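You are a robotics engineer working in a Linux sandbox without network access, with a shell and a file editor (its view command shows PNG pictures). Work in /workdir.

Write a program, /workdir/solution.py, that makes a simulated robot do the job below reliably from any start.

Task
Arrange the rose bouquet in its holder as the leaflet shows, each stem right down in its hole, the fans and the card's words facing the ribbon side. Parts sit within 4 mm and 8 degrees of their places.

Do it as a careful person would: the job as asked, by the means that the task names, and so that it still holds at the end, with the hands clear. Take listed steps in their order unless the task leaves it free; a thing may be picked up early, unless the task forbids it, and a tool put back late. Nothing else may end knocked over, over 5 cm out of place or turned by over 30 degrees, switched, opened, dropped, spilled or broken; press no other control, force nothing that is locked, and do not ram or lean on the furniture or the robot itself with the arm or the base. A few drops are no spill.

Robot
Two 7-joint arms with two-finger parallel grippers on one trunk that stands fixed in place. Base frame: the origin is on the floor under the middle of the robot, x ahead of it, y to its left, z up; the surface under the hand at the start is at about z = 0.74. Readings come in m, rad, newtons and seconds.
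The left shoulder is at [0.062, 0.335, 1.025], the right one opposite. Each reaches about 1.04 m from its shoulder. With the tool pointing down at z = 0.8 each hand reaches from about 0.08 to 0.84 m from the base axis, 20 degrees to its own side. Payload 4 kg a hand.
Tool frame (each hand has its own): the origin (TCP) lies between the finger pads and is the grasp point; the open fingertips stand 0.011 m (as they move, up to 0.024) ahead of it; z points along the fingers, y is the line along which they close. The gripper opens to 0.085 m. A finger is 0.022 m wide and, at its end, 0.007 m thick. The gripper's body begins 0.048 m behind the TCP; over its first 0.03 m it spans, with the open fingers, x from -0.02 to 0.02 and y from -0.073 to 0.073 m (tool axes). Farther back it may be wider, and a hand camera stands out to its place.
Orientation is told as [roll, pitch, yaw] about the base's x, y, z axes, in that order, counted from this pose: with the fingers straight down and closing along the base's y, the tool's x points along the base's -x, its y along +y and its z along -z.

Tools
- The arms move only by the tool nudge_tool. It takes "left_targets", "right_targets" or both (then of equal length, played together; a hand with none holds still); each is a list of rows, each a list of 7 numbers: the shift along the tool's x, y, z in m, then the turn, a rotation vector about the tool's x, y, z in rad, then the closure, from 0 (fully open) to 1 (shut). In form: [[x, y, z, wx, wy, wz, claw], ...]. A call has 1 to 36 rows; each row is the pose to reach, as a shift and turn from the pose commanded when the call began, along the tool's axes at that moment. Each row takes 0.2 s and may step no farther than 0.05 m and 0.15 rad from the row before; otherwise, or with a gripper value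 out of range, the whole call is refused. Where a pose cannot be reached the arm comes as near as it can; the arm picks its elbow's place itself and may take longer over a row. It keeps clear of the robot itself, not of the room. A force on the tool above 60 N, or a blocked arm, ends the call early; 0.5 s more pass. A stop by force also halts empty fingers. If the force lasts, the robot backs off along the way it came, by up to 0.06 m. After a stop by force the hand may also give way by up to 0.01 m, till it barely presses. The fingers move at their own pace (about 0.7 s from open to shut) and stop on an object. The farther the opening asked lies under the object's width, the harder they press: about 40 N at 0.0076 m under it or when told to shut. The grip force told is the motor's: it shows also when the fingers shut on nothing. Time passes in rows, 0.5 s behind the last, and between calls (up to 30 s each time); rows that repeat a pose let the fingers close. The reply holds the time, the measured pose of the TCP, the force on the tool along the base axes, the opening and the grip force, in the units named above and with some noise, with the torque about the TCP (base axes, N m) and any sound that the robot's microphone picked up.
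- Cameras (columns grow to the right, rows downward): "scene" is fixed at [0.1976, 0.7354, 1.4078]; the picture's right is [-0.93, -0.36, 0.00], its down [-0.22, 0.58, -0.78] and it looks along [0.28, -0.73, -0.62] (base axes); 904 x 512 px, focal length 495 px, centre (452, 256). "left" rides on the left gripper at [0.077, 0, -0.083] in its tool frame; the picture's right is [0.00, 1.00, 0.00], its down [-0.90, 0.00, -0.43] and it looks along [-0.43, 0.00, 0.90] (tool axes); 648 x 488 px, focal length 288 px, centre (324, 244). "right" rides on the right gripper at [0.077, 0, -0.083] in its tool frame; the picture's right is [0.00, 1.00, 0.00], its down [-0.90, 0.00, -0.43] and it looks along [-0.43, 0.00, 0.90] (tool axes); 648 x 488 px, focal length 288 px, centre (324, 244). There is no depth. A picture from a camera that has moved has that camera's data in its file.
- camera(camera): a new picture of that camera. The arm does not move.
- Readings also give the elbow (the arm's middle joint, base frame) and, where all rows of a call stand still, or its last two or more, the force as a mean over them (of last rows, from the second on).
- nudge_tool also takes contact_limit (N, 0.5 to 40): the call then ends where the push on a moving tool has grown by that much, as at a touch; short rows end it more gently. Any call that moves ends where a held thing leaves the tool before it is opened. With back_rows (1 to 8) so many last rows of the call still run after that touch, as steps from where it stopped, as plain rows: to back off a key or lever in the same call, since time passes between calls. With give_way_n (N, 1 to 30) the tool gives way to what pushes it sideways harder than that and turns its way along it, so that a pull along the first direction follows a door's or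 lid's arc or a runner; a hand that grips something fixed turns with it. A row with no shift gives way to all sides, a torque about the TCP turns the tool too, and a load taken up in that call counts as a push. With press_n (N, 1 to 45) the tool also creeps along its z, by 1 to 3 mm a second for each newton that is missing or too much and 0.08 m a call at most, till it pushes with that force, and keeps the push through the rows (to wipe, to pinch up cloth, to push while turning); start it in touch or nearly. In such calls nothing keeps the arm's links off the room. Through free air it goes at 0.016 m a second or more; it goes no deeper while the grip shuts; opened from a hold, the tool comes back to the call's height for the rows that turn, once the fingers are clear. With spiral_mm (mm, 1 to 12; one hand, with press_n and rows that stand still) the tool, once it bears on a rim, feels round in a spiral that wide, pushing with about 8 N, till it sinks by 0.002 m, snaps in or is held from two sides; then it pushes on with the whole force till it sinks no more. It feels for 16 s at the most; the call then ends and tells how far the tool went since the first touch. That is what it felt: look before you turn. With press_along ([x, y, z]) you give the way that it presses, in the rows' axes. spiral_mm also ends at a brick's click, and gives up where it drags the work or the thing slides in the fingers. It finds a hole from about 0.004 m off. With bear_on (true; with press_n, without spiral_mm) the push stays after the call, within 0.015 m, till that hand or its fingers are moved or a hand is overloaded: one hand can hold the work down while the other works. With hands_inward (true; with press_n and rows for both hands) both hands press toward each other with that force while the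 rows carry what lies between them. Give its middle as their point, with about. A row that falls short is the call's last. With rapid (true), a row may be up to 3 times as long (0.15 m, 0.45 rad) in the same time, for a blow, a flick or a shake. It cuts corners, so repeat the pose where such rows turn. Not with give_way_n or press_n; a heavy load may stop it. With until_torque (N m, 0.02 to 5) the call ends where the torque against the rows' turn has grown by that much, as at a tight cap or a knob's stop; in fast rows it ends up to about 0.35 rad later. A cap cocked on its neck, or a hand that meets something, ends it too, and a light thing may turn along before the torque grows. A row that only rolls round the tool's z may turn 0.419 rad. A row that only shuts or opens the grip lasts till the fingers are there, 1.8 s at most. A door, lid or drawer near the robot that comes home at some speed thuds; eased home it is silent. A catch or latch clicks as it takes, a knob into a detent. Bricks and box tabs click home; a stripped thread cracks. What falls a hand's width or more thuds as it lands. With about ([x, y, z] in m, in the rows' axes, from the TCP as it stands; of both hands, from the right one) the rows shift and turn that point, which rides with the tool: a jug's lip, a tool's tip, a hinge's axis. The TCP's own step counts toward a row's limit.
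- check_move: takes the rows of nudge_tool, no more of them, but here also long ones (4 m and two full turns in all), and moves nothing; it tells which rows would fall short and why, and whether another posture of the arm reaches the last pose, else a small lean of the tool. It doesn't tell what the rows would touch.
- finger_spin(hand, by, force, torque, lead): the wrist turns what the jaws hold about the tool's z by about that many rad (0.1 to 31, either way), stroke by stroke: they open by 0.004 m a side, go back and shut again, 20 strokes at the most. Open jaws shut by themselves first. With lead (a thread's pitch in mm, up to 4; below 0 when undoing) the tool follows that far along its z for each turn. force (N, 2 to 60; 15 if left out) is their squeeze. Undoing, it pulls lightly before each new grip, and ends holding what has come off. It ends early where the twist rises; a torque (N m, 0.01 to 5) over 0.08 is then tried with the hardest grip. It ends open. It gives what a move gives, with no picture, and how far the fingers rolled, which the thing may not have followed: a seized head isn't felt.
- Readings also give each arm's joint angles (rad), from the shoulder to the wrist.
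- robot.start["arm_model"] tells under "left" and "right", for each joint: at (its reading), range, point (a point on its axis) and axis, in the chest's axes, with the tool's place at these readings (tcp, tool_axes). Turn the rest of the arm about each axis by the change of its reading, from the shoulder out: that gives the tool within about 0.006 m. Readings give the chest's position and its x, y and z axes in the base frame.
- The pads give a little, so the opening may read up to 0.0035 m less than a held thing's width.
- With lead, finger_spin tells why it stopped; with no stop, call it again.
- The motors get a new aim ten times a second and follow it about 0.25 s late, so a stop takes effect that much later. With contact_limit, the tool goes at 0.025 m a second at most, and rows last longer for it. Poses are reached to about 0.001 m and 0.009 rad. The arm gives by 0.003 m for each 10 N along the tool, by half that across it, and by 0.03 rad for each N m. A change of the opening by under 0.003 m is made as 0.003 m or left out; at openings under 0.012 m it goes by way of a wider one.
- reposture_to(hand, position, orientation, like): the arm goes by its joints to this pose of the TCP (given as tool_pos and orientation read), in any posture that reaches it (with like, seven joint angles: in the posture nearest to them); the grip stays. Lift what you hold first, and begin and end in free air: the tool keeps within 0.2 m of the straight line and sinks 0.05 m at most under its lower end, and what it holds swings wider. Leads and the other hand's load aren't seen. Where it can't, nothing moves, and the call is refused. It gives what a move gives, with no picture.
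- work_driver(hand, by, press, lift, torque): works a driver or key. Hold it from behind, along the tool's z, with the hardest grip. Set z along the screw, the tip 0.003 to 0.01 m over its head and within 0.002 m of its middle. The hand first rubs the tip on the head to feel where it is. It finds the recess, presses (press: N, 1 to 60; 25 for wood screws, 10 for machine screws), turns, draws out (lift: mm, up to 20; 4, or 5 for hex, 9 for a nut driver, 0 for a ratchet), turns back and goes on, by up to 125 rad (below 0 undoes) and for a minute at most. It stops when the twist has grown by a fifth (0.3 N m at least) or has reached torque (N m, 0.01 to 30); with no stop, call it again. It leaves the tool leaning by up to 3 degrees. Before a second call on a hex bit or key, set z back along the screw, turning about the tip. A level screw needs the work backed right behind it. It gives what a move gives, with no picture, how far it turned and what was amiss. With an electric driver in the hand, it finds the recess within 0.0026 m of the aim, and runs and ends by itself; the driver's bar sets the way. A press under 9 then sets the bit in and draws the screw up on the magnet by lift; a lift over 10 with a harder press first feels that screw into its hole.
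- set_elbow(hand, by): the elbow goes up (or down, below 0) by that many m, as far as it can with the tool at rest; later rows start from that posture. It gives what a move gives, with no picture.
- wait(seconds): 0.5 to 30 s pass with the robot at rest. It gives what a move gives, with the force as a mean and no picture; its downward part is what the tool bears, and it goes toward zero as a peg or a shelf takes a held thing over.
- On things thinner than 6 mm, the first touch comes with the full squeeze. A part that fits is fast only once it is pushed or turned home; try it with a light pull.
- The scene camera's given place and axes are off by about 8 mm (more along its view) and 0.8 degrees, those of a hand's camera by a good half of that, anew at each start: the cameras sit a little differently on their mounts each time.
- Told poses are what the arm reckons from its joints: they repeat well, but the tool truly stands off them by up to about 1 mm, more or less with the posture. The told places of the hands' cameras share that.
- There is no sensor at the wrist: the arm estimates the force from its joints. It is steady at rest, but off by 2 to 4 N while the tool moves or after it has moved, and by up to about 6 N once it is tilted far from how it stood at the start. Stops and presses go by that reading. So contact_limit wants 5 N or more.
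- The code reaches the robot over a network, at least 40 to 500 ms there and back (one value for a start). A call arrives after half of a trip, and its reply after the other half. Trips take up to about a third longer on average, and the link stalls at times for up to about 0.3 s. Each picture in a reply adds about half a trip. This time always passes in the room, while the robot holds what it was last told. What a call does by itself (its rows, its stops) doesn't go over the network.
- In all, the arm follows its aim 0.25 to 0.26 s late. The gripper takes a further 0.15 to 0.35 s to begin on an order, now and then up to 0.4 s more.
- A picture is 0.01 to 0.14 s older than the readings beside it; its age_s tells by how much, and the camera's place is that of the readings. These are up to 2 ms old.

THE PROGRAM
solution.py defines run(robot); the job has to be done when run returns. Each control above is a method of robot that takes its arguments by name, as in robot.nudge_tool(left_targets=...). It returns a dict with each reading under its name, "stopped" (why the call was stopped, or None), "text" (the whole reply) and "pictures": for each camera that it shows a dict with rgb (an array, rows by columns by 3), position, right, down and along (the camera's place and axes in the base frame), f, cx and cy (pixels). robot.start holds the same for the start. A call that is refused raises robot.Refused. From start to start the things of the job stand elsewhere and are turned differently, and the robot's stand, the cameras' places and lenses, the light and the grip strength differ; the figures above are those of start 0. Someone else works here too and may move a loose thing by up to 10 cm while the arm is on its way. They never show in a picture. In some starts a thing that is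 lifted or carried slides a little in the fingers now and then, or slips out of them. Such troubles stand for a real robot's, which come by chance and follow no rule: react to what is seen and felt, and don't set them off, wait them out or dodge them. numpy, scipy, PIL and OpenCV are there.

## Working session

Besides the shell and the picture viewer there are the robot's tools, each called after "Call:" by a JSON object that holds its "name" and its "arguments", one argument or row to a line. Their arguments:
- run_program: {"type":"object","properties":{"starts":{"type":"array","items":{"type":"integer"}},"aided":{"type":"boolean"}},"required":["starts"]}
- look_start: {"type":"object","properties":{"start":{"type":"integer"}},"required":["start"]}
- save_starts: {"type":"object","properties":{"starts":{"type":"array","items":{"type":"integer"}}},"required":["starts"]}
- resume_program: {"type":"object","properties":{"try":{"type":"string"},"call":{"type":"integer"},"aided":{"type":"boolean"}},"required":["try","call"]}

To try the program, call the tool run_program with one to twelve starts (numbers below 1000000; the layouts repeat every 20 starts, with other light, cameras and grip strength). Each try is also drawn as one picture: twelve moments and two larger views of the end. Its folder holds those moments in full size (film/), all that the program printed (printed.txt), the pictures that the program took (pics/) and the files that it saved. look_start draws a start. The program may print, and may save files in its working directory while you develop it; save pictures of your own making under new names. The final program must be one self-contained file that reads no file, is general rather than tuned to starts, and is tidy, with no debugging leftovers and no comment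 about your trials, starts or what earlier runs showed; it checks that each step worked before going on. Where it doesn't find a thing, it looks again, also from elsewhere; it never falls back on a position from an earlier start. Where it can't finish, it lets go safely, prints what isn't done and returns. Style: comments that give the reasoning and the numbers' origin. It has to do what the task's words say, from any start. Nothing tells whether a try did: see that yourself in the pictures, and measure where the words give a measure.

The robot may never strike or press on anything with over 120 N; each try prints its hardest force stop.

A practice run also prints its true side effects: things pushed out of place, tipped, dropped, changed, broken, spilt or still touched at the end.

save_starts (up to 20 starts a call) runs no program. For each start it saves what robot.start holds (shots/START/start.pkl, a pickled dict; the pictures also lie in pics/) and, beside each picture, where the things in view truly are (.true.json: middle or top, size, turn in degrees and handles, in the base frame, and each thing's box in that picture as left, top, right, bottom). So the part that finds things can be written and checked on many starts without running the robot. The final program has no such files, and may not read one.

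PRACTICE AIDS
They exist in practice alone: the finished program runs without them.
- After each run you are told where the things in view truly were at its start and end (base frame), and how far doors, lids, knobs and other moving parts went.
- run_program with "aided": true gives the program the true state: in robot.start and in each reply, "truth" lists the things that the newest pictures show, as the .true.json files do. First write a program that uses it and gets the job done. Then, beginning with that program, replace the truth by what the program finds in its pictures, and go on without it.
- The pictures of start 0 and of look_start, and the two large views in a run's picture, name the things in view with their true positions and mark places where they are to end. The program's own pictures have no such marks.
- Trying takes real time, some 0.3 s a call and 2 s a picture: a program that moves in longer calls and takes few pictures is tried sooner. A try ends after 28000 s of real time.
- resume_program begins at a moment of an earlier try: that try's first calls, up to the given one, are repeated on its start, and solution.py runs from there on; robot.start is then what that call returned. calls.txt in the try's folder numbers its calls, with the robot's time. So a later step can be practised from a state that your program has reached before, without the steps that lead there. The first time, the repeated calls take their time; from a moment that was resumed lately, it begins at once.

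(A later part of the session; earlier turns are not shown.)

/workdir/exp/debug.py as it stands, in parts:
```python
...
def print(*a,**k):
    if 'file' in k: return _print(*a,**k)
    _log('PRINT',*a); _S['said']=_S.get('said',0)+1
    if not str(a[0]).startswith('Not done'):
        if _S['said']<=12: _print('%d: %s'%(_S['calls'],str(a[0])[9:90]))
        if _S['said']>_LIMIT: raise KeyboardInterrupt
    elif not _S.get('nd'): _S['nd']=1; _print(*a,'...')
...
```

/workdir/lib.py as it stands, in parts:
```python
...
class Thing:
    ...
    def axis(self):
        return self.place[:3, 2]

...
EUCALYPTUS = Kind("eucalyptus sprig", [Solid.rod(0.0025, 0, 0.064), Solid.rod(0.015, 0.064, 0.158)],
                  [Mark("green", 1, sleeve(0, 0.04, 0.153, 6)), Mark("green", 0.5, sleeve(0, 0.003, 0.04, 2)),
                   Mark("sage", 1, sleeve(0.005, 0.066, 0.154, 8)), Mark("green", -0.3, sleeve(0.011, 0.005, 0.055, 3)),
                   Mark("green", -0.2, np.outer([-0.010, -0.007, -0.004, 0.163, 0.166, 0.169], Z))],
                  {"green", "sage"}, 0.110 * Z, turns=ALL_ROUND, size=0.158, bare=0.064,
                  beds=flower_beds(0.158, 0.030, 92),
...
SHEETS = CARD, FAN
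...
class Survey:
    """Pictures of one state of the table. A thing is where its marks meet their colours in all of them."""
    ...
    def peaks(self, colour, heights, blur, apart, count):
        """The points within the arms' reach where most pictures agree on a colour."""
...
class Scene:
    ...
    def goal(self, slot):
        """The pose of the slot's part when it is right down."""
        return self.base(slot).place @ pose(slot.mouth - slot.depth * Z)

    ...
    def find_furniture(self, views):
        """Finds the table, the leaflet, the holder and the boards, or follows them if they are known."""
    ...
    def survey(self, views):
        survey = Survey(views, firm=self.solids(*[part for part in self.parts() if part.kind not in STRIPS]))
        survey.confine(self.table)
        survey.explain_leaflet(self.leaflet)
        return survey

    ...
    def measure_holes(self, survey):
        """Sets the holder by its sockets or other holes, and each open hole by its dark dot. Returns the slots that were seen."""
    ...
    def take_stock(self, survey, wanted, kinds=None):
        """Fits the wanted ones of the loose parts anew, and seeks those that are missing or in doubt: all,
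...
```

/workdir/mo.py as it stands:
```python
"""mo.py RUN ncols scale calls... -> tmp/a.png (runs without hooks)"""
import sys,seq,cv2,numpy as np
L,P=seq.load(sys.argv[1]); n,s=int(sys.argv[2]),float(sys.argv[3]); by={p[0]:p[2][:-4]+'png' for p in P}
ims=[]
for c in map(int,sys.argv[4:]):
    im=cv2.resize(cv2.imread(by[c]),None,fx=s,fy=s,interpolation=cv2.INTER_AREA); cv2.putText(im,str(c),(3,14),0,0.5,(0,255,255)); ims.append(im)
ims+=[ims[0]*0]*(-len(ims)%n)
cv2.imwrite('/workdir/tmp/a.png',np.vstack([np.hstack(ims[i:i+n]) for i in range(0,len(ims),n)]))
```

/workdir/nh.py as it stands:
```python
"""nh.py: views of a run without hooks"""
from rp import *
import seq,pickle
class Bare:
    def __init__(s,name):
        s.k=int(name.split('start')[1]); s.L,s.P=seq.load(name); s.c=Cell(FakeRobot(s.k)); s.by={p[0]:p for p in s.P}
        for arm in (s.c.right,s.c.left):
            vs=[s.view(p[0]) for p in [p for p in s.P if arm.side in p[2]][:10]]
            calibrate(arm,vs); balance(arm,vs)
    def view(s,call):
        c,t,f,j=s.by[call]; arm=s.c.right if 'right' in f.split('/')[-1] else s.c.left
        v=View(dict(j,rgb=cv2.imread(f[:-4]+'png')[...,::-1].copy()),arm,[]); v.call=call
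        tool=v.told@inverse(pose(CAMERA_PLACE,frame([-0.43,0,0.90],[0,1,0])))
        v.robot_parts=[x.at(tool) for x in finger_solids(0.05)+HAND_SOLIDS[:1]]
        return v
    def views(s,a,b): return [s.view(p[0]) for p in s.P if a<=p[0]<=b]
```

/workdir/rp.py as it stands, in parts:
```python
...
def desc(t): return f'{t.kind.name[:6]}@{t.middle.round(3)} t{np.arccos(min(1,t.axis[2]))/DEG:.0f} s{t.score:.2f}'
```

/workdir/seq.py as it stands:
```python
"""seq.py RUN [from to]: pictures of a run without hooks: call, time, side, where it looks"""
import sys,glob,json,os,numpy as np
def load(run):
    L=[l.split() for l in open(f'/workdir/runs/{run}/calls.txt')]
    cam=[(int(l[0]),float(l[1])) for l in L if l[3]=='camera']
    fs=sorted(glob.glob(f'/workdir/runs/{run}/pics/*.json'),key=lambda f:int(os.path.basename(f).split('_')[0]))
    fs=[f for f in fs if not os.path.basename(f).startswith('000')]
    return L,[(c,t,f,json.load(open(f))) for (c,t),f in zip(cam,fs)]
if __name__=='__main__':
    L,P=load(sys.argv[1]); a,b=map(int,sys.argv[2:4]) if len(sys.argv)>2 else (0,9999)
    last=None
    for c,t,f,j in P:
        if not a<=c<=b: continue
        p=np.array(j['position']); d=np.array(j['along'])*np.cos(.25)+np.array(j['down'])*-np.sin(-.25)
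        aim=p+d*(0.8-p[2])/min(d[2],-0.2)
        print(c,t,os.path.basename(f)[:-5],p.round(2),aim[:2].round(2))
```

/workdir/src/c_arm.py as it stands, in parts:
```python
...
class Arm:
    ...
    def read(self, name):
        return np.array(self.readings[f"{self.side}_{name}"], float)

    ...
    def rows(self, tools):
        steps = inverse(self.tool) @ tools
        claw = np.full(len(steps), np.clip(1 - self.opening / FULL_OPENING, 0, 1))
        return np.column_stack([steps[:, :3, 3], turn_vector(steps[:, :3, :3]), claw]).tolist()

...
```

```bash
cd /workdir && sed -n 1,330p src/e_survey.py
```

```text
# ----------------------------------------------------------------------------------------------
# Finding the things in a set of pictures
# ----------------------------------------------------------------------------------------------

WOOD_TINT = np.array([0.18, -0.28])      # the table's log(red / green) and log(blue / green) in white light
NEUTRAL = 128                            # evidence is kept in bytes, from 0 (against) to 255 (for)
STEM_AXES = np.array([frame(way) for way in sphere(1500)])      # 5 degrees apart
FALLEN_AXES = np.array([frame(way, np.cross(Z, way)) for way in sphere(9000) if abs(way[2]) < 0.8])      # 2 degrees apart, x level


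def ramp(values, zero, one):
    return np.clip((values - zero) / (one - zero), 0, 1)


def tints(view):
    """log(red / green), log(blue / green) and the brightness: the first two don't change in a shadow."""
    light = cv2.GaussianBlur(view.rgb.astype(np.float32), (0, 0), 0.7) + 4
    red, green, blue = cv2.split(np.log(light))
    return red - green - view.arm.cast[0], blue - green - view.arm.cast[1], light.max(2)


def balance(arm, views):
    """Finds the camera's colour cast from the table, which fills most of each picture."""
    arm.cast, found = np.zeros(2, np.float32), []
    for view in views:
        red, blue, bright = (part[:280] for part in tints(view))
        wood = (red > 0.05) & (red < 0.45) & (blue < -0.13) & (blue > -0.7) & (bright > 100) & (bright < 245)
        if wood.sum() > 5000:
            found.append([np.median(red[wood]), np.median(blue[wood])])
    if found:
        arm.cast = (np.median(found, 0) - WOOD_TINT).astype(np.float32)


def cover(view, solids, margin):
    """The pixels that the solids cover, and a margin round them."""
    mask, to_camera = np.zeros(view.rgb.shape[:2], np.uint8), inverse(view.place)
    for solid in solids:
        points = solid.skin(max(solid.half.min() * 0.7, solid.half.max() / 6) if solid.is_round else 0.06)
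        points = points[carry(to_camera, points)[:, 2] > 0.02]
        if len(points) > 2:
            cv2.fillConvexPoly(mask, cv2.convexHull(np.round(view.project(points)).astype(np.int32)), 1)
    return cv2.dilate(mask, np.ones((2 * margin + 1,) * 2, np.uint8)) > 0


def crimson_share(red, blue, bright):
    return ramp(red, 0.3, 0.5) * ramp(blue, -0.4, -0.25) * ramp(bright, 14, 30)


def colour_evidence(view):
    """For each colour a map of what each pixel says about a thing of that colour being in line with it.

    Bare wood speaks against it. Another colour does so only weakly, since that may be a thing in front,
    and green hardly at all, since every rose is partly behind its own leaves.
    """
    red, blue, bright = tints(view)
    lit = ramp(bright, 14, 30)
    pale = ramp(np.abs(red - 0.03), 0.13, 0.08) * ramp(blue, -0.19, -0.11) * ramp(bright, 30, 50)
    green = ramp(red, 0.06, -0.16) * ramp(blue, -0.1, -0.2) * lit
    shares = {
        "green": green,
        "sage": green * ramp(blue, -0.52, -0.36),
        "red": ramp(red, 0.8, 1.4) * lit,
        "crimson": crimson_share(red, blue, bright),
        "pink": ramp(blue - 0.15 * red, -0.12, 0) * ramp(red, 0.06, 0.16) * ramp(red, 1.1, 0.8) * ramp(bright, 35, 55),
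        "white": pale,
        "gold": ramp(blue + red, -0.22, -0.5) * ramp(red, -0.08, 0.02) * lit,
    }
    wood = ramp(red, 0, 0.1) * ramp(red, 0.55, 0.4) * ramp(blue, -0.1, -0.17) * ramp(bright, 25, 45)
    against = np.maximum(wood, 0.3 - 0.22 * green)
    maps = {colour: share - (1 - share) * against for colour, share in shares.items()}
    maps["wood"] = 2 * ramp(blue - red, -0.26, -0.36) * wood - np.maximum(wood, ramp(blue - red, -0.36, -0.26))
    pine = np.log(bright) - 2 * blue             # the rails are lighter and yellower than their board
    maps["pine"] = wood * np.clip(3 * (pine - cv2.blur(pine * wood, (45, 45)) / (cv2.blur(wood, (45, 45)) + 1e-3)), -1, 1)
    hidden = cover(view, view.robot_parts, 7)
    return {colour: (NEUTRAL + 127 * layer * ~hidden).astype(np.uint8) for colour, layer in maps.items()}


def change_evidence(views, contrast):
    """For pictures from a camera that stood still: maps of what is in one of them and not in most others.
    What is crimson is kept apart, since the narrow end of a fan's leaf would pass for its stick."""
    logs = np.log(np.array([cv2.GaussianBlur(view.rgb, (0, 0), 0.6) for view in views], np.float32) + 12)
    changes = logs - np.median(logs, 0)
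    changes -= np.median(changes[:, ::8, ::8], (1, 2), keepdims=True)      # the exposure may differ
    leaves = [crimson_share(*tints(view)) for view in views]
    return [{"change": (255 * ramp(change / contrast, 0.22, 1) * (1 - leaf)).astype(np.uint8), "crimson": (255 * leaf).astype(np.uint8)}
            for change, leaf in zip(length(changes), leaves)]


class Survey:
    """Pictures of one state of the table. A thing is where its marks meet their colours in all of them."""

    def __init__(self, views, maps=None, firm=()):
        self.views = views
        self.firm = list(firm)      # the solids that a flower may lie on, and can't lie in
        self.maps = maps or [colour_evidence(view) for view in views]
        self.blurred = {}
        self.random = np.random.default_rng(0)

    def of(self, thing, solids):
        """The part of the survey that has a free sight of the thing past these solids."""
        chosen = [n for n, view in enumerate(self.views) if view.sees(thing.middle, solids)]
        return Survey([self.views[n] for n in chosen], [self.maps[n] for n in chosen], self.firm)

    def draft(self):
        """A copy, in which things can be explained away for the time being."""
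        return Survey(self.views, [{colour: layer.copy() for colour, layer in maps.items()} for maps in self.maps], self.firm)

    def confine(self, table):
        """Leaves only what is seen against the table: walls and floor are as pale as a white rose."""
        top = Solid.box((0.004, TABLE_DEPTH - 0.01), (0.01, TABLE_WIDTH - 0.01), (0, 0.001)).at(table.place)
        self.blurred = {}
        for view, maps in zip(self.views, self.maps):
            beyond = ~cover(view, [top], 0)
            for layer in maps.values():
                layer[beyond] = NEUTRAL

    def explain(self, solids, colours, margin=2, hides_wood=False):
        """Takes what a known thing shows out of the evidence, so that nothing else is built on it."""
        self.blurred = {}
        for view, maps in zip(self.views, self.maps):
            mask = np.flatnonzero(cover(view, solids, margin))
            for colour, layer in maps.items():
                part = layer.ravel()[mask]
                known = NEUTRAL if colour in colours else np.maximum(part, NEUTRAL)
                layer.ravel()[mask] = known if hides_wood else np.where(part < 50, part, known)

    def explain_leaflet(self, leaflet):
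        self.explain([picture.at(leaflet.place) for picture in LEAFLET_PRINT], LEAFLET.colours, 2, True)
        self.explain(leaflet.solids(), {"white"}, 3, True)

    def sample(self, colour, blur, points):
        """The evidence of each view at the points (two leading axes), from -1 to 1. In a coarse search,
        with much blur, votes against count little: they would drown thin things."""
        lowest = 100 if blur >= 2 and colour not in ("wood", "pine") else 0
        points, votes = points.astype(np.float32), np.full((len(self.views),) + points.shape[:2], NEUTRAL, np.uint8)
        probes = points.reshape(-1, 3)[::points.size // 300 + 1]
        for number, view in enumerate(self.views):
            if view.shows(probes).any():
                key = number, colour, blur
                if key not in self.blurred:
                    self.blurred[key] = cv2.GaussianBlur(np.maximum(self.maps[number][colour], lowest), (0, 0), blur)
                votes[number] = cv2.remap(self.blurred[key], view.project(points), None, cv2.INTER_LINEAR, borderValue=NEUTRAL)
        return (votes.astype(np.float32) - NEUTRAL) / 127

    def votes(self, mark, blur, places):
        """What each view says of each point of a mark, at each pose. A flat mark seen edge on tells nothing."""
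        votes = self.sample(mark.colour, blur, carry(places, mark.points))
        if mark.flat:
            sights = unit(np.array([view.eye for view in self.views])[:, None] - carry(places, mark.points.mean(0)))
            votes *= ramp(np.abs((sights * places[:, :3, 1]).sum(-1, keepdims=True)), 0.08, 0.35)
        return votes

    def rate(self, marks, blur, places):
        """How well each pose suits a thing with these marks: the sum of the views' votes."""
        return np.concatenate([sum(mark.weight * self.votes(mark, blur, part).mean(2).sum(0) for mark in marks)
                               for part in np.array_split(places, len(places) // 1500 + 1)]) / sum(abs(mark.weight) for mark in marks)

    def agreement(self, marks, place):
        """How far the pixels that say anything about the thing are for it, from -1 to 1."""
        votes = [mark.weight * self.votes(mark, 0.3, place[None]) for mark in marks]
        said = sum(np.abs(vote).mean((1, 2)).sum() + 0.3 * abs(mark.weight) for mark, vote in zip(marks, votes))
        return float(sum(vote.mean((1, 2)).sum() for vote in votes) / said)

    def verdict(self, kind, marks, place):
        """The score of a thing. That of a part on a stem is told by its top, for which the stem can vouch
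        if the top is half hidden."""
        if not kind.bare:
            return self.agreement(marks, place)
        top = self.agreement(marks[:1], place)
        stem = ramp(self.agreement(marks[1:], place), 0.6, 0.85) if marks[1:] else 0
        return max(top, min(2 * top + 0.4 * stem, self.agreement(marks[:2], place)))

    def refine(self, kind, place, shift, twist, marks=None, about=None):
        """Climbs from a pose to the best one near by. `shift` and `twist` are the first steps along
        and about the base's axes; a zero keeps that freedom fixed."""
        marks, about = marks or kind.marks, kind.middle if about is None else about
        spread = np.diag(np.r_[np.ones(3) * shift, np.ones(3) * twist])
        ground = [solid for solid in self.firm if kind.bare and solid.distance(carry(place, kind.middle)) < 0.04]
        for blur in [2.5] * 4 + [1] * 7:
            steps = self.random.normal(size=(100, 6)) @ spread
            steps[0] = 0
            pivot = carry(place, about)
            places = pose(pivot + steps[:, :3], turn(steps[:, 3:])) @ shifted(place, -pivot)
            sunk = -clearance(carry(places, marks[0].points[::2]), ground, 0)
            best = steps[np.argsort(self.rate(marks, blur, places) - 300 * sunk)[-12:]]
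            step = best.mean(0)
            place = pose(pivot + step[:3], turn(step[3:])) @ shifted(place, -pivot)
            sizes, ways = np.linalg.eigh(0.35 * spread.T @ spread + 0.65 * best.T @ best / len(best))
            spread = (ways * np.sqrt(np.maximum(sizes, 0))).T
        return Thing(kind, place, self.verdict(kind, marks, place))

    def best_of(self, fits, marks=None):
        fits = [fit for fit in fits if fit]
        if not fits:
            return None
        ratings = self.rate(marks or fits[0].kind.marks, 1, np.array([fit.place for fit in fits]))
        # What is seen often gathers many votes even if it only half fits, so the score counts too.
        return fits[np.argmax([max(rating, 0.01) * fit.score * abs(fit.score) for rating, fit in zip(ratings, fits)])]

    def peaks(self, colour, heights, blur, apart, count):
        """The points within the arms' reach where most pictures agree on a colour."""
        points = lattice(np.arange(0.2, 0.88, 0.007), np.arange(-0.8, 0.72, 0.007), heights)
        strength = np.concatenate([self.sample(colour, blur, part[None]).sum(0)[0]
                                   for part in np.array_split(points, len(points) // 20000 + 1)])
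        points, strength, found = points[strength > 0], strength[strength > 0], []
        while len(points) and len(found) < count:
            found.append(points[np.argmax(strength)])
            keep = length(points - found[-1]) > apart
            points, strength = points[keep], strength[keep]
        return np.reshape(found, (-1, 3))

    def find_level(self, kind, spots, yaws, blur, tries=4):
        """The best fit of a thing that stands level, from a search over these spots and turns."""
        if not len(spots):
            return None
        places = pose(spots[:, None], turn(np.outer(yaws, Z))).reshape(-1, 4, 4)
        coarse = [replace(mark, points=mark.points[::len(mark.points) // 20 + 1]) for mark in kind.marks]
        ratings, fits = self.rate(coarse, blur, places), []
        for _ in range(tries):
            best = places[np.argmax(ratings)]
            fits.append(self.refine(kind, best, [0.006, 0.006, 0], [0, 0, 0.05]))
            ratings[(length(places[:, :3, 3] - best[:3, 3]) < 0.03) & (places[:, :3, 0] @ best[:3, 0] > 0.9)] = -np.inf
        return self.best_of(fits)

    def stood(self, thing, holes):
        """The thing fitted anew with its tip in the hole under it, or None if it can't be standing in one."""
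        gaps = length((holes + thing.kind.middle - thing.middle) * [1, 1, thing.kind in ROSES])
        if gaps.min() > 0.022:
            return None
        kind, place = thing.kind, pose(holes[np.argmin(gaps)], frame(Z, thing.place[:3, 0]))
        # Against green foam a stem tells nothing, and no hole has more than 8 degrees of play.
        fit = self.refine(kind, place, 0, [0.03, 0.03, 0.05], kind.marks[:1] if kind in ROSES else None, 0 * Z)
        place = fit.place if fit.axis[2] > np.cos(8 * DEG) else place
        return Thing(kind, place, self.verdict(kind, kind.marks, place), standing=True)

    def oddness(self, kind, places, heads):
        """What speaks against each pose of a flower, in votes: a stem that runs through a firm thing or
        through one of these heads, and less, one whose lower half rests on nothing."""
        stems = carry(places, np.outer(np.linspace(0, kind.size - 0.035, 9), Z))
        through = sum(length(stems - head).min(1) < 0.014 for head in heads)
        return (10 * ramp(clearance(stems, self.firm, 0), -0.004, -0.010) + 5 * through
                + len(self.views) / 12 * ramp(clearance(stems[:, :6], self.firm, 0.03), 0.012, 0.028))

    def pointing(self, thing, marks, heads, known=()):
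        """A flower whose middle is known, fitted in the likeliest of its directions, or a known one. Next
        to a thin stem the first search is coarse, so several of its results are followed up."""
        kind, starts = thing.kind, list(known)
        places = pose(thing.middle - STEM_AXES @ kind.middle, STEM_AXES)
        ratings = self.rate(marks, 2, places) - self.oddness(kind, places, heads)
        for _ in range(4):
            starts.append(places[np.argmax(ratings)])
            ratings[STEM_AXES[:, :, 2] @ starts[-1][:3, 2] > np.cos(11 * DEG)] = -np.inf
        fits = [self.refine(kind, place, 0.002, 0.04) for place in starts]
        places = np.array([fit.place for fit in fits])
        merits = self.rate(kind.marks, 0.7, places) - self.oddness(kind, places, heads)
        return fits[np.argmax(merits)], merits.max()

    def slide(self, thing):
        """The best pose along the thing's own axis, with either end first."""
        flips = [thing.place, thing.place @ pose(thing.kind.size * Z, turn(np.pi * X))]
        places = np.vstack([flip @ pose(np.outer(np.arange(-0.09, 0.09, 0.003), Z)) for flip in flips])
        return places[np.argmax(self.rate(thing.kind.marks, 1.5, places))]

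    def refit(self, thing, heads=()):
        """A part that is known roughly, fitted anew."""
        kind = thing.kind
        if thing.standing:
            return self.stood(replace(thing, place=pose(thing.place[:3, 3], frame(Z, thing.place[:3, 0]))), thing.place[None, :3, 3])
        fit = self.refine(kind, thing.place, 0.003, 0.04)
        if kind in ROSES:
            return self.pointing(fit, kind.marks[1:3], heads, [thing.place])[0]
        return self.best_of([fit, self.refine(kind, self.slide(fit), 0.002, 0.02)]) if kind is EUCALYPTUS else fit

    # ---- the single things; each finder returns its best guess, and the score tells how good it is

    def find_table(self):
        spots = lattice(np.arange(0.1, 0.42, 0.01), np.arange(-1, -0.55, 0.01), TABLE)
        return self.find_level(TABLE_TOP, spots, np.arange(-6, 7, 2) * DEG, 4)

    def find_leaflet(self):
        spots = lattice(np.arange(0.45, 0.9, 0.012), np.arange(-0.3, 0.3, 0.03), TABLE)
        return self.find_level(LEAFLET, spots, np.arange(-40, 41, 4) * DEG, 4)

    def find_board(self, kind, side):
        """One of the boards, which lies on this side of the robot."""
        spots = lattice(np.arange(0.3, 0.7, 0.009), side * np.arange(0.05, 0.54, 0.012), TABLE)
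        board = self.find_level(kind, spots, np.arange(-24, 25, 4) * DEG, 3)
        return replace(board, place=self.by_empty_holes(board))

    def by_empty_holes(self, board):
        """A board's pose, shifted so that its holes meet the dark dots on the level of their mouths."""
        spots = np.vstack([view.on_level(dark_dots(view), TABLE + board.kind.mouths[0, 2]) for view in self.views])
        offsets = ((carry(inverse(board.place), spots)[:, None] - board.kind.mouths) * [1, 1, 0]).reshape(-1, 3)
        offsets = offsets[length(offsets) < 0.015]
        alike = max(length(offsets[:, None] - offsets) < 0.002, key=sum, default=[])
        return board.place @ pose(offsets[alike].mean(0)) if sum(alike) >= 3 else board.place

    def find_holder(self):
        spots = self.peaks("crimson", TABLE + 0.02, 22, 0.03, 10)
        spots = (spots[:, None] * [1, 1, 0] + lattice([-0.01, 0.01], [-0.01, 0.01], TABLE)).reshape(-1, 3)
        return self.find_level(HOLDER, spots, np.arange(0, 360, 6) * DEG, 4)

    def find_card(self, holes):
        """The card, standing in one of these holes. It may lean by the play in its hole."""
        leans = [0 * Z] + [0.045 * heading(azimuth) for azimuth in np.arange(6) * np.pi / 3]
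        axes = (turn(leans)[:, None] @ turn(np.outer(np.arange(-180, 0, 10) * DEG, Z))).reshape(-1, 3, 3)
        places = pose(holes[:, None], axes)
        ratings = np.array([self.rate(CARD.marks, 2, row) for row in places])
        return self.best_of([replace(self.refine(CARD, places[n, np.argmax(ratings[n])], 0, [0.02, 0.02, 0.08], about=0 * Z), standing=True)
                             for n in np.argsort(ratings.max(1))[-4:]])

    def find_fan(self):
        """A fan that stands. Both its sides look alike; the one toward the robot is taken as its front."""
        spots = self.peaks("crimson", BOARD + 0.16, 3, 0.009, 300)
        found = self.find_level(FAN, spots - 0.16 * Z, np.arange(-180, 0, 10) * DEG, 2.5, 16)
        return found and replace(self.refine(FAN, found.place, [0.002, 0.002, 0], 0.03), standing=True)

    def find_fallen(self, kind, roll):
        """The card or a fan, lying on the table or across other things, with its sheet rolled by about this
        angle from the level. The sheet tells where it is, and a finer search for its gold which way it points."""
        def laid(middle, axes, marks, blur):
            places = pose(middle - axes @ kind.middle, axes @ turn(roll * Z))
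            places = places[places[:, 2, 3] > TABLE - 0.012]
            return places[np.argmax(self.rate(marks, blur, places))]

        sheet, gold = kind.marks[0], [mark for mark in kind.marks if mark.colour == "gold"]
        spots = self.peaks(sheet.colour, np.arange(0.743, 0.86, 0.009), 3, 0.015, 14)
        fits = [self.refine(kind, laid(spot, FALLEN_AXES[::13], kind.marks, 3), 0.008, 0.08) for spot in spots]
```

```bash
cd /workdir && sed -n 330,560p src/e_survey.py; python3 mo.py 034_start168 4 0.6 1380 1392 1395 1398 1910 1919 1927 1941
```

```text
        fits = [self.refine(kind, laid(spot, FALLEN_AXES[::13], kind.marks, 3), 0.008, 0.08) for spot in spots]
        fits = sorted(fits, key=lambda fit: -self.rate([sheet], 1, fit.place[None])[0])[:5]
        marks = [replace(mark, weight=3 * mark.weight) if mark in gold else mark for mark in kind.marks]
        fits += [self.refine(kind, laid(fit.middle, FALLEN_AXES, marks, 1.5), 0.002, 0.02, marks) for fit in fits]
        fits = [self.refine(kind, fit.place, 0.002, 0.03, marks) for fit in fits]
        # Much that is white or red could pass for the sheet, but has no gold in the right place.
        return self.best_of([fit for fit in fits if self.agreement(gold, fit.place) > 0.25], marks)

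    def find_heads(self, kind, count, holes):
        """Rose heads of a colour. Each one is taken out of the evidence before the next is sought."""
        colour = kind.marks[0].colour
        ball = [Mark(colour, 1, sphere(40) * 0.0165 + kind.middle), Mark(colour, 0.3, sphere(8) * 0.007 + kind.middle)]
        heads = []
        for _ in range(count):
            places = pose(self.peaks(colour, np.arange(0.758, 0.92, 0.009), 5, 0.014, 10) - kind.middle)
            best = places[np.argsort(self.rate(ball, 2, places))[-3:]] if len(places) else []
            head = self.best_of([self.refine(kind, place, 0.004, 0, ball) for place in best], ball)
            if not head or head.score < 0.1:
                break
            heads.append(self.stood(head, holes) or head)
            # Where the light is strong, a pink head looks white.
            self.explain([Solid.rod(0.0195, 0.078, 0.110).at(head.place)], {colour, "white"}, 0)
        return heads

    def find_stems(self, heads, middles):
        """Gives each head its stem. The clearest comes first, so that it can be explained before the next."""
        def guess(head):
            return self.pointing(head, head.kind.marks[1:3], middles[length(middles - head.middle) > 0.001])

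        for head in sorted(heads, key=lambda head: -guess(head)[1]):
            yield guess(head)[0]

    def find_sprig(self, holes, heads):
        fits = []
        for spot in self.peaks("sage", np.arange(0.755, 0.95, 0.009), 3, 0.025, 5):
            fit = self.refit(self.pointing(Thing(EUCALYPTUS, pose(spot - EUCALYPTUS.middle)), EUCALYPTUS.marks, heads)[0])
            fits.append(self.stood(fit, holes) if abs(fit.axis[2]) > 0.95 else fit)       # it can be upright only in a hole
        fits = [fit for fit in fits if fit and fit.score > 0]
        return max(fits, default=None, key=lambda fit: self.rate(EUCALYPTUS.marks, 1, fit.place[None]) * fit.score
                   - (not fit.standing) * self.oddness(EUCALYPTUS, fit.place[None], heads))

    def find_upright_strip(self, kind, holes):
        """A strip by the row of holes in its top."""
        own, best, found = np.array(STRIP_HOLES[kind]), 1.5, None
        for (a, b), (first, second) in itertools.product(itertools.combinations(holes, 2), itertools.combinations(own, 2)):
            if abs(second - first - length(b - a)) < 0.002:
                gaps = length((a + np.outer(own - first, unit(b - a)))[:, None] - holes)
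                met = gaps.min(1) < 0.004
                along, middle = np.polyfit(own[met], holes[gaps.argmin(1)[met]], 1)
                place = pose(middle, frame(Z - along * along[2], along))
                # A part of a longer row has holes where this strip would have none.
                on_it = (np.abs(carry(inverse(place), holes)) < [0.115, 0.005, 0.005]).all(1).sum()
                score = self.agreement(kind.marks, place)
                merit = 2 * met.sum() - on_it + 6 * (score - 0.8)
                if merit > best and middle[2] - kind.size > TABLE - 0.005:
                    best, found = merit, Thing(kind, place, score)
        return found

    def find_toppled_strip(self, kind, known):
        """A strip by its outline: near a known pose or level on any face if that fits, or else leaning on something."""
        centre, half = kind.solids[0].place[:3, 3], kind.solids[0].half
        spots = self.peaks("green", np.arange(0.762, 0.86, 0.012), 7, 0.012, 30)
        if not len(spots):
            return None
        fits, yaws = [], spun(np.arange(0, 180, 8) * DEG)
        coarse = [replace(mark, points=mark.points[::4]) for mark in kind.marks]
        for up, height in zip(np.eye(3), half):
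            places = pose(np.array([[*spot[:2], ground + height] for spot in spots for ground in (TABLE, BOARD)]))
            places = (places[:, None] @ yaws @ pose(axes=frame(up).T) @ pose(-centre)).reshape(-1, 4, 4)
            fits.append(self.refine(kind, places[np.argmax(self.rate(coarse, 3, places))], [0.008, 0.008, 0.002], [0, 0, 0.06], about=centre))
        leaning = (pose(spots[:4])[:, None] @ pose(axes=Rotation.random(800, 0).as_matrix()) @ pose(-centre)).reshape(-1, 4, 4)
        starts = [fit.place for fit in fits] + list(leaning[np.argsort(self.rate(coarse, 3, leaning))[-3:]])
        level = self.best_of(fits)
        free = [self.refine(kind, self.refine(kind, place, 0.008, 0.15, about=centre).place, 0.002, 0.04, about=centre) for place in starts]
        free = self.best_of([fit for fit in free if clearance(fit.solids()[0].skin(0.02)[None], self.firm)[0] > -0.006])
        kept = self.best_of([self.refine(kind, place, 0.001, 0.01, about=centre) for place in known])
        fit = max([(fit.score + odds, fit) for fit, odds in ((kept, 0.05), (level, 0), (free, -0.05)) if fit], key=lambda pair: pair[0])[1]
        # Its top is the face that shows holes; if none does, it is the lowest one.
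        rolls = np.arange(0, 2 * np.pi, np.pi / 2 if half[1] == half[2] else np.pi)
        places = fit.place @ pose(centre, turn(np.outer(rolls, X))) @ pose(-centre)
        votes = -1.5 * places[:, 2, 2]
        for view in self.views:
            holes, dots = view.project(carry(places, np.outer(STRIP_HOLES[kind], X))), dark_dots(view)
            facing = np.einsum("ni,ni->n", unit(view.eye - places[:, :3, 3]), places[:, :3, 2]) > 0.1
            votes += facing * (length(holes[:, :, None] - dots).min(2, initial=99) < 6).sum(1)
        return replace(fit, place=places[np.argmax(votes)])

    def words_in_front(self, card):
        """Above zero if the card's words are on the side that this pose takes for its front, below
        zero if they are on the other. They vary the brightness by a tenth and more; its back is blank."""
        points, vote = carry(card, lattice(np.linspace(-0.018, 0.018, 24), 0, np.linspace(0.129, 0.151, 14))), 0
        for view in self.views:
            facing = unit(points.mean(0) - view.eye) @ card[:3, 1]
            if abs(facing) > 0.25 and view.sees(points.mean(0), []):
                grey = cv2.remap(view.rgb[..., 1], view.project(points[None].astype(np.float32)), None, cv2.INTER_LINEAR)
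                vote += facing * np.clip(grey.std() / (grey.mean() + 1) - 0.05, -0.04, 0.04)
        return vote

    def find_held(self, kind, grip):
        """The pose of a held part from its bare stem, in maps of change that are placed in the tool's frame.

        The arms disagree by up to 3 mm on where the hand is. That shifts the stem to the same side
        in all pictures, whereas its true offset turns with the wrist; so both are found together.
        """
        hold, gripped = inverse(grip.place), grip.place[2, 3] + grip.place[2, 2] * (fingertip(grip.width) - 0.011)
        seen = min(kind.bare - 0.006, gripped - 0.012, 0.08)
        marks = [Mark("change", 1, sleeve(0, 0.005, seen, 6)), Mark("change", -0.6, sleeve(0.006, 0.002, seen - 0.005, 6)),
                 Mark("change", 0.2, sleeve(0, 0.001, 0.006, 1)), Mark("change", -0.2, sleeve(0, -0.006, -0.001, 1))]
        if kind is FAN:
            marks += [Mark("crimson", 0.5, sleeve(0, 0.046, 0.056, 2)), Mark("crimson", -0.5, sleeve(0, 0.034, 0.044, 2))]
        pivot = carry(hold, gripped * Z)      # it can have pivoted in the grip, and a sheet can have slid far
        free = np.array([0.1, 1, 0.1] if grip.width <= STEM else [1, 1, 1])      # what is thin stays flat between the pads
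        places = pose(pivot, turn(lattice(np.arange(-12, 13, 1.5), np.arange(-45, 46, 1.5), 0) * free * DEG)) @ shifted(hold, -pivot)
        places = np.vstack([places @ pose(-slide * Z) for slide in ((0, 0.015, 0.03) if kind in SHEETS else (0,))])
        middle, fits = self.views[0].middle, []
        aside = unit(np.subtract(*self.views[0].project(np.outer([0, 0.1], Z))))[::-1] * [1, -1]
        for pixels in range(-6, 7):
            for view in self.views:
                view.middle = middle + pixels * aside
            best = places[np.argmax(self.rate(marks[:2], 2, places))]
            slides = best @ pose(np.outer(np.arange(-0.02, 0.02, 0.002), Z))
            best = slides[np.argmax(self.rate(marks, 1, slides))]
            for shift, twist in ((0.0015, 0.03), (0.0005, 0.01)):
                best = self.refine(kind, best, shift, twist * free, marks, seen / 2 * Z).place
            # All pictures but one must show the stem end at the same point.
            before, beyond = (self.sample("change", 0.7, carry(best[None], sleeve(0, *span, 1))).mean((1, 2)) > 0
                              for span in ((0.003, 0.009), (-0.009, -0.003)))
            score = self.agreement(marks[:1], best) * ((before & ~beyond).sum() >= len(self.views) - 1)
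            # The stem tells nothing of the turn about itself; the pads set that.
            fits.append((self.rate(marks, 1, best[None])[0], Thing(kind, pose(best[:3, 3], frame(best[:3, 2], hold[:3, 0])), score)))
        return max(fits, key=lambda fit: fit[0])[1]

    def holes(self):
        """The places of the dark dots on green that three or more pictures agree on."""
        rays = []
        for view, maps in zip(self.views, self.maps):
            dots = dark_dots(view)
            round_about = cv2.blur(maps["green"], (13, 13))[dots[:, 1].astype(int), dots[:, 0].astype(int)]
            rays.append(view.rays(dots[round_about > 200]))
        eyes, guesses = np.array([view.eye for view in self.views]), [np.zeros((0, 3))]
        for i, k in itertools.combinations(range(len(eyes)), 2):
            a, b = np.repeat(rays[i], len(rays[k]), 0), np.tile(rays[k], (len(rays[i]), 1))
            normal = np.cross(a, b)
            reach = (np.cross(eyes[k] - eyes[i], b) * normal).sum(1) / np.maximum(length(normal), 0.01) ** 2
            points = eyes[i] + a * reach[:, None]
            meet = (np.abs(unit(normal) @ (eyes[k] - eyes[i])) < 0.003) & (length(normal) > 0.2)
            guesses.append(points[meet & (points[:, 2] > TABLE) & (points[:, 2] < 0.9)])
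        guesses, found = np.vstack(guesses), []
        while len(guesses):
            misses = [np.c_[length(np.cross((guesses - eye)[:, None], ways)), np.ones(len(guesses))]
                      for eye, ways in zip(eyes, rays)]
            support = np.maximum(1 - (np.array([miss.min(1) for miss in misses]) / 0.004) ** 2, 0)
            best = np.argmax(support.sum(0))
            if support[:, best].sum() < 2.3:
                break
            seen = [(n, np.argmin(misses[n][best])) for n in np.flatnonzero(support[:, best])]
            found.append(meeting_point([eyes[n] for n, _ in seen], [rays[n][m] for n, m in seen]))
            for n, m in seen:
                rays[n] = np.delete(rays[n], m, 0)
            guesses = guesses[support.sum(0) >= 2.3]
        return np.reshape(found, (-1, 3))


def held_strip_pitch(view, hold):
    """How far a held strip has pivoted, from the way the two edges of its top run together. None if
    they don't run along the pads: an edge can get lost against another strip."""
    light = np.log(cv2.GaussianBlur(view.rgb, (0, 0), 1).astype(np.float32) + 12)
    ends = view.project(carry(hold, np.outer([-0.092, 0.092], X)))
    rows, edges = np.linspace(*np.clip(ends[:, 1], 0, 420), 130).astype(int), []
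    for side in (-1, 1):
        columns = int(view.middle[0]) + side * np.arange(12, 150)
        steps = length(np.gradient(light[rows][:, columns], axis=1))
        first = np.argmax(steps > 0.07, 1)[:, None]
        weights = steps ** 2 * (np.abs(np.arange(len(columns)) - first - 1) <= 3) + 1e-9
        edge = weights @ columns / weights.sum(1)
        misses = np.abs(np.polyval(siegelslopes(edge, rows), rows) - edge)
        on_line = misses <= max(1, np.median(misses))
        ends = np.polyval(np.polyfit(rows[on_line], edge[on_line], 1), rows[[0, -1]])
        edges.append(view.rays(np.column_stack([ends, rows[[0, -1]]])))
    axis = unit(np.cross(np.cross(*edges[0]), np.cross(*edges[1])))
    if abs(axis[1]) > 0.01:
        return None
    return np.arctan(np.cross(hold[:3, 0], axis)[1] / (hold[:3, 0] @ axis))


def find_held_strip(view, kind, hold):
    """The pose of a held strip from its holes and edges, in a picture of the holding hand that is
    placed in the tool's frame. The strip pivots easily between the pads, and seldom slides: seen from
    one side, a slide toward the camera looks much like none."""
    holes, dots, pitch = np.outer(STRIP_HOLES[kind], X), dark_dots(view, 25), held_strip_pitch(view, hold)
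    likely, spread = [0, 0, pitch or 0], [0.001, 0.003, 0.15 if pitch is None else 0.03]
    pivot = 0.0175 * Z        # the middle of where the pads touch it

    def misses(moves):
        """Each hole's distance from the nearest dot in pixels, and how unlikely the move is."""
        places = pose(pivot + moves[..., :1] * X + moves[..., 1:2] * Z, turn(moves[..., 2:] * Y)) @ shifted(hold, -pivot)
        gaps = length(view.project(carry(places, holes))[..., None, :] - dots).min(-1, initial=8)
        return np.concatenate([gaps, 2 * np.arcsinh((moves - likely) / spread / 2)], -1), places

    moves = lattice(np.arange(-0.01, 0.0101, 0.001), np.arange(-0.016, 0.0121, 0.001), np.arange(-40, 41, 2) * DEG)
    best = moves[np.argmin(length(misses(moves)[0]))]
    gaps, place = misses(least_squares(lambda move: misses(move)[0], best, x_scale=[0.001, 0.001, 0.02]).x)
    return Thing(kind, place, float((gaps[:len(holes)] < 5).sum() >= 2))


def meeting_point(eyes, rays):
    """The point nearest to all these sight lines."""
    across = np.eye(3) - np.einsum("ni,nj->nij", rays, rays)
    return np.linalg.lstsq(across.sum(0), np.einsum("nij,nj->i", across, eyes), rcond=None)[0]


def dark_dots(view, largest=15):
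    """The centres of dark spots that are lighter on all sides and under so many pixels across: holes."""
    grey = view.rgb[..., 1].astype(np.float32) + 4
    core = cv2.GaussianBlur(grey, (0, 0), 1.2)
    ground = cv2.morphologyEx(cv2.GaussianBlur(grey, (0, 0), 0.8), cv2.MORPH_CLOSE,
                              cv2.getStructuringElement(cv2.MORPH_ELLIPSE, (largest, largest)))
    depth = 1 - core / ground
    labels, _ = ndimage.label(depth > 0.5 * np.maximum(cv2.dilate(depth, np.ones((9, 9))), 0.3))
    dots = []
    for number, (rows, columns) in enumerate(ndimage.find_objects(labels), 1):
        inside = min(rows.start, columns.start) > 3 and rows.stop < len(grey) - 3 and columns.stop < grey.shape[1] - 3
        high, wide = rows.stop - rows.start, columns.stop - columns.start
        if not inside or min(high, wide) < 2 or max(high, wide) > min(largest - 1, 2.5 * min(high, wide)):
            continue
        window = np.s_[rows.start - 2:rows.stop + 2, columns.start - 2:columns.stop + 2]
        peak = depth[window][labels[window] == number].max()
        if peak > 0.25 and np.isin(labels[window], (0, number)).all():
            row, column = ndimage.center_of_mass(np.maximum(depth[window] - 0.3 * peak, 0))
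            dots.append([columns.start - 2 + column, rows.start - 2 + row])
    return np.reshape(dots, (-1, 2))
```

View /workdir/tmp/a.png

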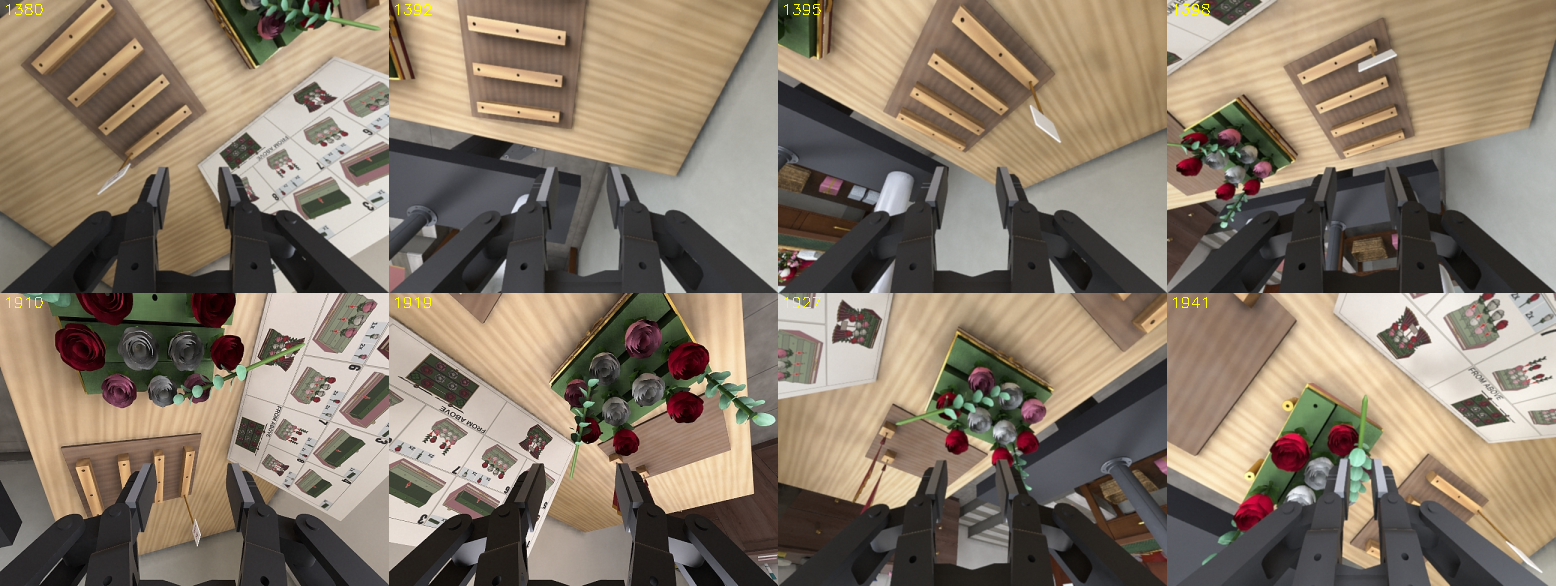

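```bash
cd /workdir && python3 seq.py 034_start168 1440 1510 | cut -c1-70; cat > tmp/sp168.py <<'EOF'
from nh import *
import time
r=Bare('034_start168'); sc=r.c.scene
V=[r.view(p[0]) for p in r.P[:20]]
sc.find_furniture(V); sc.take_stock(sc.survey(V),[])
sc.loose=[p for p in sc.loose if p.kind in SHEETS]
for s in sc.slots[:13]: s.part=Thing(s.kind,sc.goal(s),standing=True)
print([s.name for s in sc.slots[12:14]])
sc.measure_holes(Survey(r.views(1368,1377)))
loose0=list(sc.loose)
EOF
python3 - <<'EOF'
exec(open('tmp/sp168.py').read())
groups={'insp':r.views(1368,1377),'late':r.views(1924,1936),'late2':r.views(1910,1919)}
P=[p[0] for p in r.P if 1380<=p[0]<=1895]
for i in range(0,60,20): groups[f'sv{P[i]}']=[r.view(c) for c in P[i:i+20]]
for k,vs in groups.items():
    sc.loose=list(loose0); t=time.time()
    sv=sc.survey(vs); orig=sv.find_sprig
    def fs(h,m): 
        f=orig(h,m); print('   sprig',f and desc(f), f and f.axis.round(2),[p.round(3).tolist() for p in sv.peaks("sage", np.arange(0.755, 0.95, 0.009), 3, 0.025, 5)]); return f
    sv.find_sprig=fs
    sc.take_stock(sv,[]); print(k,len(vs),[desc(p) for p in sc.loose if p.kind is EUCALYPTUS],round(time.time()-t))
EOF
```

```text
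1441 2698.3 1514_left [0.58 0.08 1.15] [0.51 0.36]
1447 2706.1 1520_left [0.29 0.08 1.13] [0.75 0.51]
1452 2721.4 1525_right [ 0.43 -0.03  1.16] [0.52 0.22]
1455 2725.3 1528_right [ 0.31 -0.33  1.13] [0.56 0.24]
1458 2729.4 1531_right [ 0.54 -0.27  1.15] [ 0.37 -0.04]
1461 2733.2 1534_right [ 0.53 -0.3   1.13] [0.18 0.19]
1464 2737.8 1537_right [ 0.59 -0.1   1.08] [ 0.07 -0.15]
1467 2741.3 1540_right [ 0.37 -0.21  1.15] [ 0.14 -0.38]
1470 2744.8 1543_right [0.48 0.06 1.08] [ 0.27 -0.42]
1476 2752.3 1549_right [0.27 0.06 1.13] [ 0.63 -0.43]
1479 2755.4 1552_right [0.26 0.03 1.15] [ 0.43 -0.2 ]
1482 2759.4 1555_right [ 0.21 -0.14  1.08] [ 0.73 -0.08]
1485 2763.6 1558_left [0.47 0.55 1.15] [0.56 0.8 ]
1488 2767.4 1561_left [0.35 0.25 1.13] [0.6  0.82]
1491 2771.5 1564_left [0.58 0.31 1.15] [0.41 0.54]
1494 2774.5 1567_left [0.57 0.27 1.13] [0.21 0.78]
1500 2782.9 1573_left [0.53 0.67 1.13] [0.16 0.33]
1503 2786.1 1576_left [0.63 0.48 1.08] [0.11 0.43]
1506 2789.6 1579_left [0.41 0.37 1.15] [0.18 0.2 ]
['eucalyptus sprig in hole 1 of the back row', 'eucalyptus sprig in hole 5 of the back row']
   sprig eucaly@[ 0.502 -0.001  0.845] t27 s0.70 [-0.42  0.16  0.89] [[0.501, -0.002, 0.845], [0.55, 0.054, 0.899], [0.494, -0.023, 0.791], [0.354, 0.103, 0.89], [0.305, 0.075, 0.8]]
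insp 3 ['eucaly@[ 0.502 -0.001  0.845] t27 s0.70'] 1
   sprig eucaly@[0.533 0.038 0.885] t31 s0.39 [-0.34  0.38  0.86] [[0.55, 0.054, 0.899], [0.494, -0.009, 0.845], [0.536, 0.033, 0.881], [0.487, -0.016, 0.818], [0.508, 0.005, 0.881]]
late 4 ['eucaly@[0.533 0.038 0.885] t31 s0.39'] 1
   sprig eucaly@[0.523 0.039 0.895] t31 s0.55 [-0.48  0.18  0.86] [[0.55, 0.054, 0.899], [0.501, -0.002, 0.854], [0.529, 0.04, 0.89], [0.508, 0.047, 0.926], [0.487, -0.016, 0.827]]
late2 4 ['eucaly@[0.523 0.039 0.895] t31 s0.55'] 1
   sprig eucaly@[0.498 0.001 0.851] t25 s0.26 [0.22 0.36 0.91] [[0.501, -0.002, 0.863], [0.522, 0.04, 0.899], [0.508, 0.019, 0.881], [0.543, 0.054, 0.908], [0.543, 0.033, 0.881]]
sv1380 20 [] 5
   sprig eucaly@[0.531 0.035 0.88 ] t42 s0.16 [0.41 0.54 0.74] [[0.529, 0.04, 0.89], [0.55, 0.04, 0.872], [0.501, 0.04, 0.917], [0.494, 0.005, 0.872], [0.438, 0.138, 0.782]]
sv1452 20 [] 5
   sprig eucaly@[0.543 0.038 0.86 ] t19 s0.11 [-0.32 -0.01  0.95] [[0.494, -0.002, 0.863], [0.529, 0.033, 0.89], [0.55, 0.054, 0.899], [0.508, 0.012, 0.881], [0.515, 0.054, 0.908]]
sv1521 20 [] 5
```

```bash
cd /workdir && python3 - <<'EOF'
import glob,re,collections,numpy as np
st=collections.defaultdict(list)
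for f in sorted(glob.glob('runs/02[5-9]_*/trace.txt')+glob.glob('runs/03[0-3]_*/trace.txt')):
    L=open(f).read().split('\n'); i=0
    for i,l in enumerate(L):
        m=re.search(r'> seat (.*) goal',l)
        if not m: continue
        name=m.group(1); k=i+1; rows=[]
        while k<len(L) and 'let_go' not in L[k] and 'SETBACK' not in L[k]: rows.append(L[k]); k+=1
        if k>=len(L): continue
        six=[r for r in rows if 'nudge 6.0' in r]; t=sum('TOUCH' in r for r in six)
        hard=sum('nudge 12.0' in r for r in rows)
        sev=[r for r in rows if 'nudge 7.0' in r]
        off=re.search(r'off \[(.*)\]',L[k]); off=float(off.group(1).split()[2]) if off else None
        kind='park' if name.startswith('part') else [w for w in ('rose','sprig','card','fan','strip') if w in name][0]
        st[kind].append((f[5:17],int(l.split()[0]),t,hard,off,bool(sev) and 'TOUCH' in sev[-1]))
for k,v in st.items():
    offs=np.array([x[4] for x in v if x[4] is not None])
    print(k,len(v),'pokes',collections.Counter(x[2] for x in v),'hard',sum(x[3] for x in v),'off pct',np.percentile(offs,[0,2,10,50,90,98,100]).round(1))
    if k!='strip': print('   ',[x for x in v if x[2] or x[3] or x[4] is None or not -6<x[4]<3][:22])
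EOF
```

```text
strip 80 pokes Counter({0: 80}) hard 1 off pct [-1.  -0.8 -0.4  0.7  1.8  6.   8.7]
rose 232 pokes Counter({0: 232}) hard 0 off pct [-9.3 -4.7 -3.  -0.5  1.1  2.4  3.3]
    [('026_start134', 2222, 0, 0, None, False), ('026_start134', 2312, 0, 0, 3.3, False), ('026_start134', 2449, 0, 0, None, False), ('026_start134', 2490, 0, 0, None, False), ('026_start134', 2522, 0, 0, None, False), ('026_start134', 2557, 0, 0, None, False), ('026_start134', 2657, 0, 0, None, False), ('026_start134', 2685, 0, 0, None, False), ('026_start134', 2713, 0, 0, None, False), ('028_start157', 928, 0, 0, -9.3, False), ('028_start159', 777, 0, 0, None, False)]
sprig 60 pokes Counter({0: 60}) hard 0 off pct [-8.9 -8.7 -2.8  1.8  8.1  9.2  9.5]
    [('025_start124', 1053, 0, 0, 8.0, False), ('025_start126', 895, 0, 0, 6.2, False), ('025_start126', 1001, 0, 0, 4.4, False), ('025_start127', 1450, 0, 0, 9.3, False), ('025_start128', 1245, 0, 0, -8.7, False), ('025_start129', 1270, 0, 0, None, False), ('025_start129', 1329, 0, 0, 7.1, False), ('026_start130', 1027, 0, 0, None, False), ('026_start130', 1065, 0, 0, 3.6, False), ('026_start130', 1157, 0, 0, 4.3, False), ('026_start131', 1253, 0, 0, -8.7, False), ('026_start132', 909, 0, 0, 8.3, False), ('026_start133', 1105, 0, 0, 8.2, False), ('026_start134', 977, 0, 0, 6.3, False), ('026_start134', 1040, 0, 0, 6.0, False), ('026_start135', 1244, 0, 0, 8.8, False), ('026_start135', 1324, 0, 0, 4.0, False), ('026_start135', 1382, 0, 0, None, False), ('028_start147', 1215, 0, 0, 9.5, False), ('028_start157', 998, 0, 0, 5.4, False), ('028_start157', 1066, 0, 0, 8.0, False), ('028_start160', 1078, 0, 0, 8.2, False)]
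card 34 pokes Counter({0: 34}) hard 0 off pct [-10.4 -10.   -5.7  -1.    2.9   3.2   3.4]
    [('026_start131', 1820, 0, 0, None, False), ('026_start131', 2196, 0, 0, None, False), ('026_start131', 2220, 0, 0, None, False), ('026_start131', 2244, 0, 0, None, False), ('026_start131', 2458, 0, 0, 3.4, False), ('026_start133', 1287, 0, 0, 3.1, False), ('026_start134', 1225, 0, 0, None, False), ('026_start134', 1239, 0, 0, 3.1, False), ('027_start144', 2763, 0, 0, -10.4, False), ('028_start157', 1302, 0, 0, -9.6, False), ('028_start160', 1140, 0, 0, -8.9, False)]
fan 59 pokes Counter({0: 59}) hard 0 off pct [-4.8 -4.7 -3.9 -0.1  3.9  4.9  5. ]
    [('025_start129', 1886, 0, 0, 4.9, False), ('026_start130', 1925, 0, 0, 3.7, False), ('026_start131', 2654, 0, 0, None, False), ('026_start132', 1592, 0, 0, 5.0, False), ('026_start132', 1792, 0, 0, None, False), ('026_start132', 1830, 0, 0, 4.3, False), ('026_start133', 1836, 0, 0, 3.9, False), ('026_start133', 2110, 0, 0, 3.9, False), ('026_start134', 1740, 0, 0, None, False), ('026_start134', 1807, 0, 0, None, False), ('026_start134', 1901, 0, 0, 4.3, False), ('033_start164', 1345, 0, 0, 3.9, False)]
park 36 pokes Counter({0: 36}) hard 0 off pct [-0.8 -0.4  0.6  2.8  5.6  6.2  6.7]
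    [('027_start136', 664, 0, 0, 6.7, False), ('027_start141', 759, 0, 0, 5.4, False), ('027_start142', 421, 0, 0, None, False), ('027_start142', 462, 0, 0, None, False), ('027_start142', 500, 0, 0, None, False), ('027_start142', 538, 0, 0, None, False), ('027_start143', 717, 0, 0, 5.6, False), ('027_start144', 432, 0, 0, 5.7, False), ('027_start144', 1768, 0, 0, None, False), ('027_start144', 1806, 0, 0, None, False), ('027_start144', 1844, 0, 0, None, False), ('027_start144', 1882, 0, 0, None, False), ('027_start144', 1971, 0, 0, 5.7, False), ('027_start144', 2049, 0, 0, None, False), ('027_start144', 2085, 0, 0, 5.6, False), ('027_start144', 2264, 0, 0, 4.1, False), ('027_start144', 2694, 0, 0, 3.1, False), ('028_start159', 1134, 0, 0, None, False), ('030_start158', 377, 0, 0, 4.6, False), ('030_start158', 432, 0, 0, 4.2, False), ('030_start158', 521, 0, 0, 3.0, False), ('033_start161', 1007, 0, 0, 3.2, False)]
```

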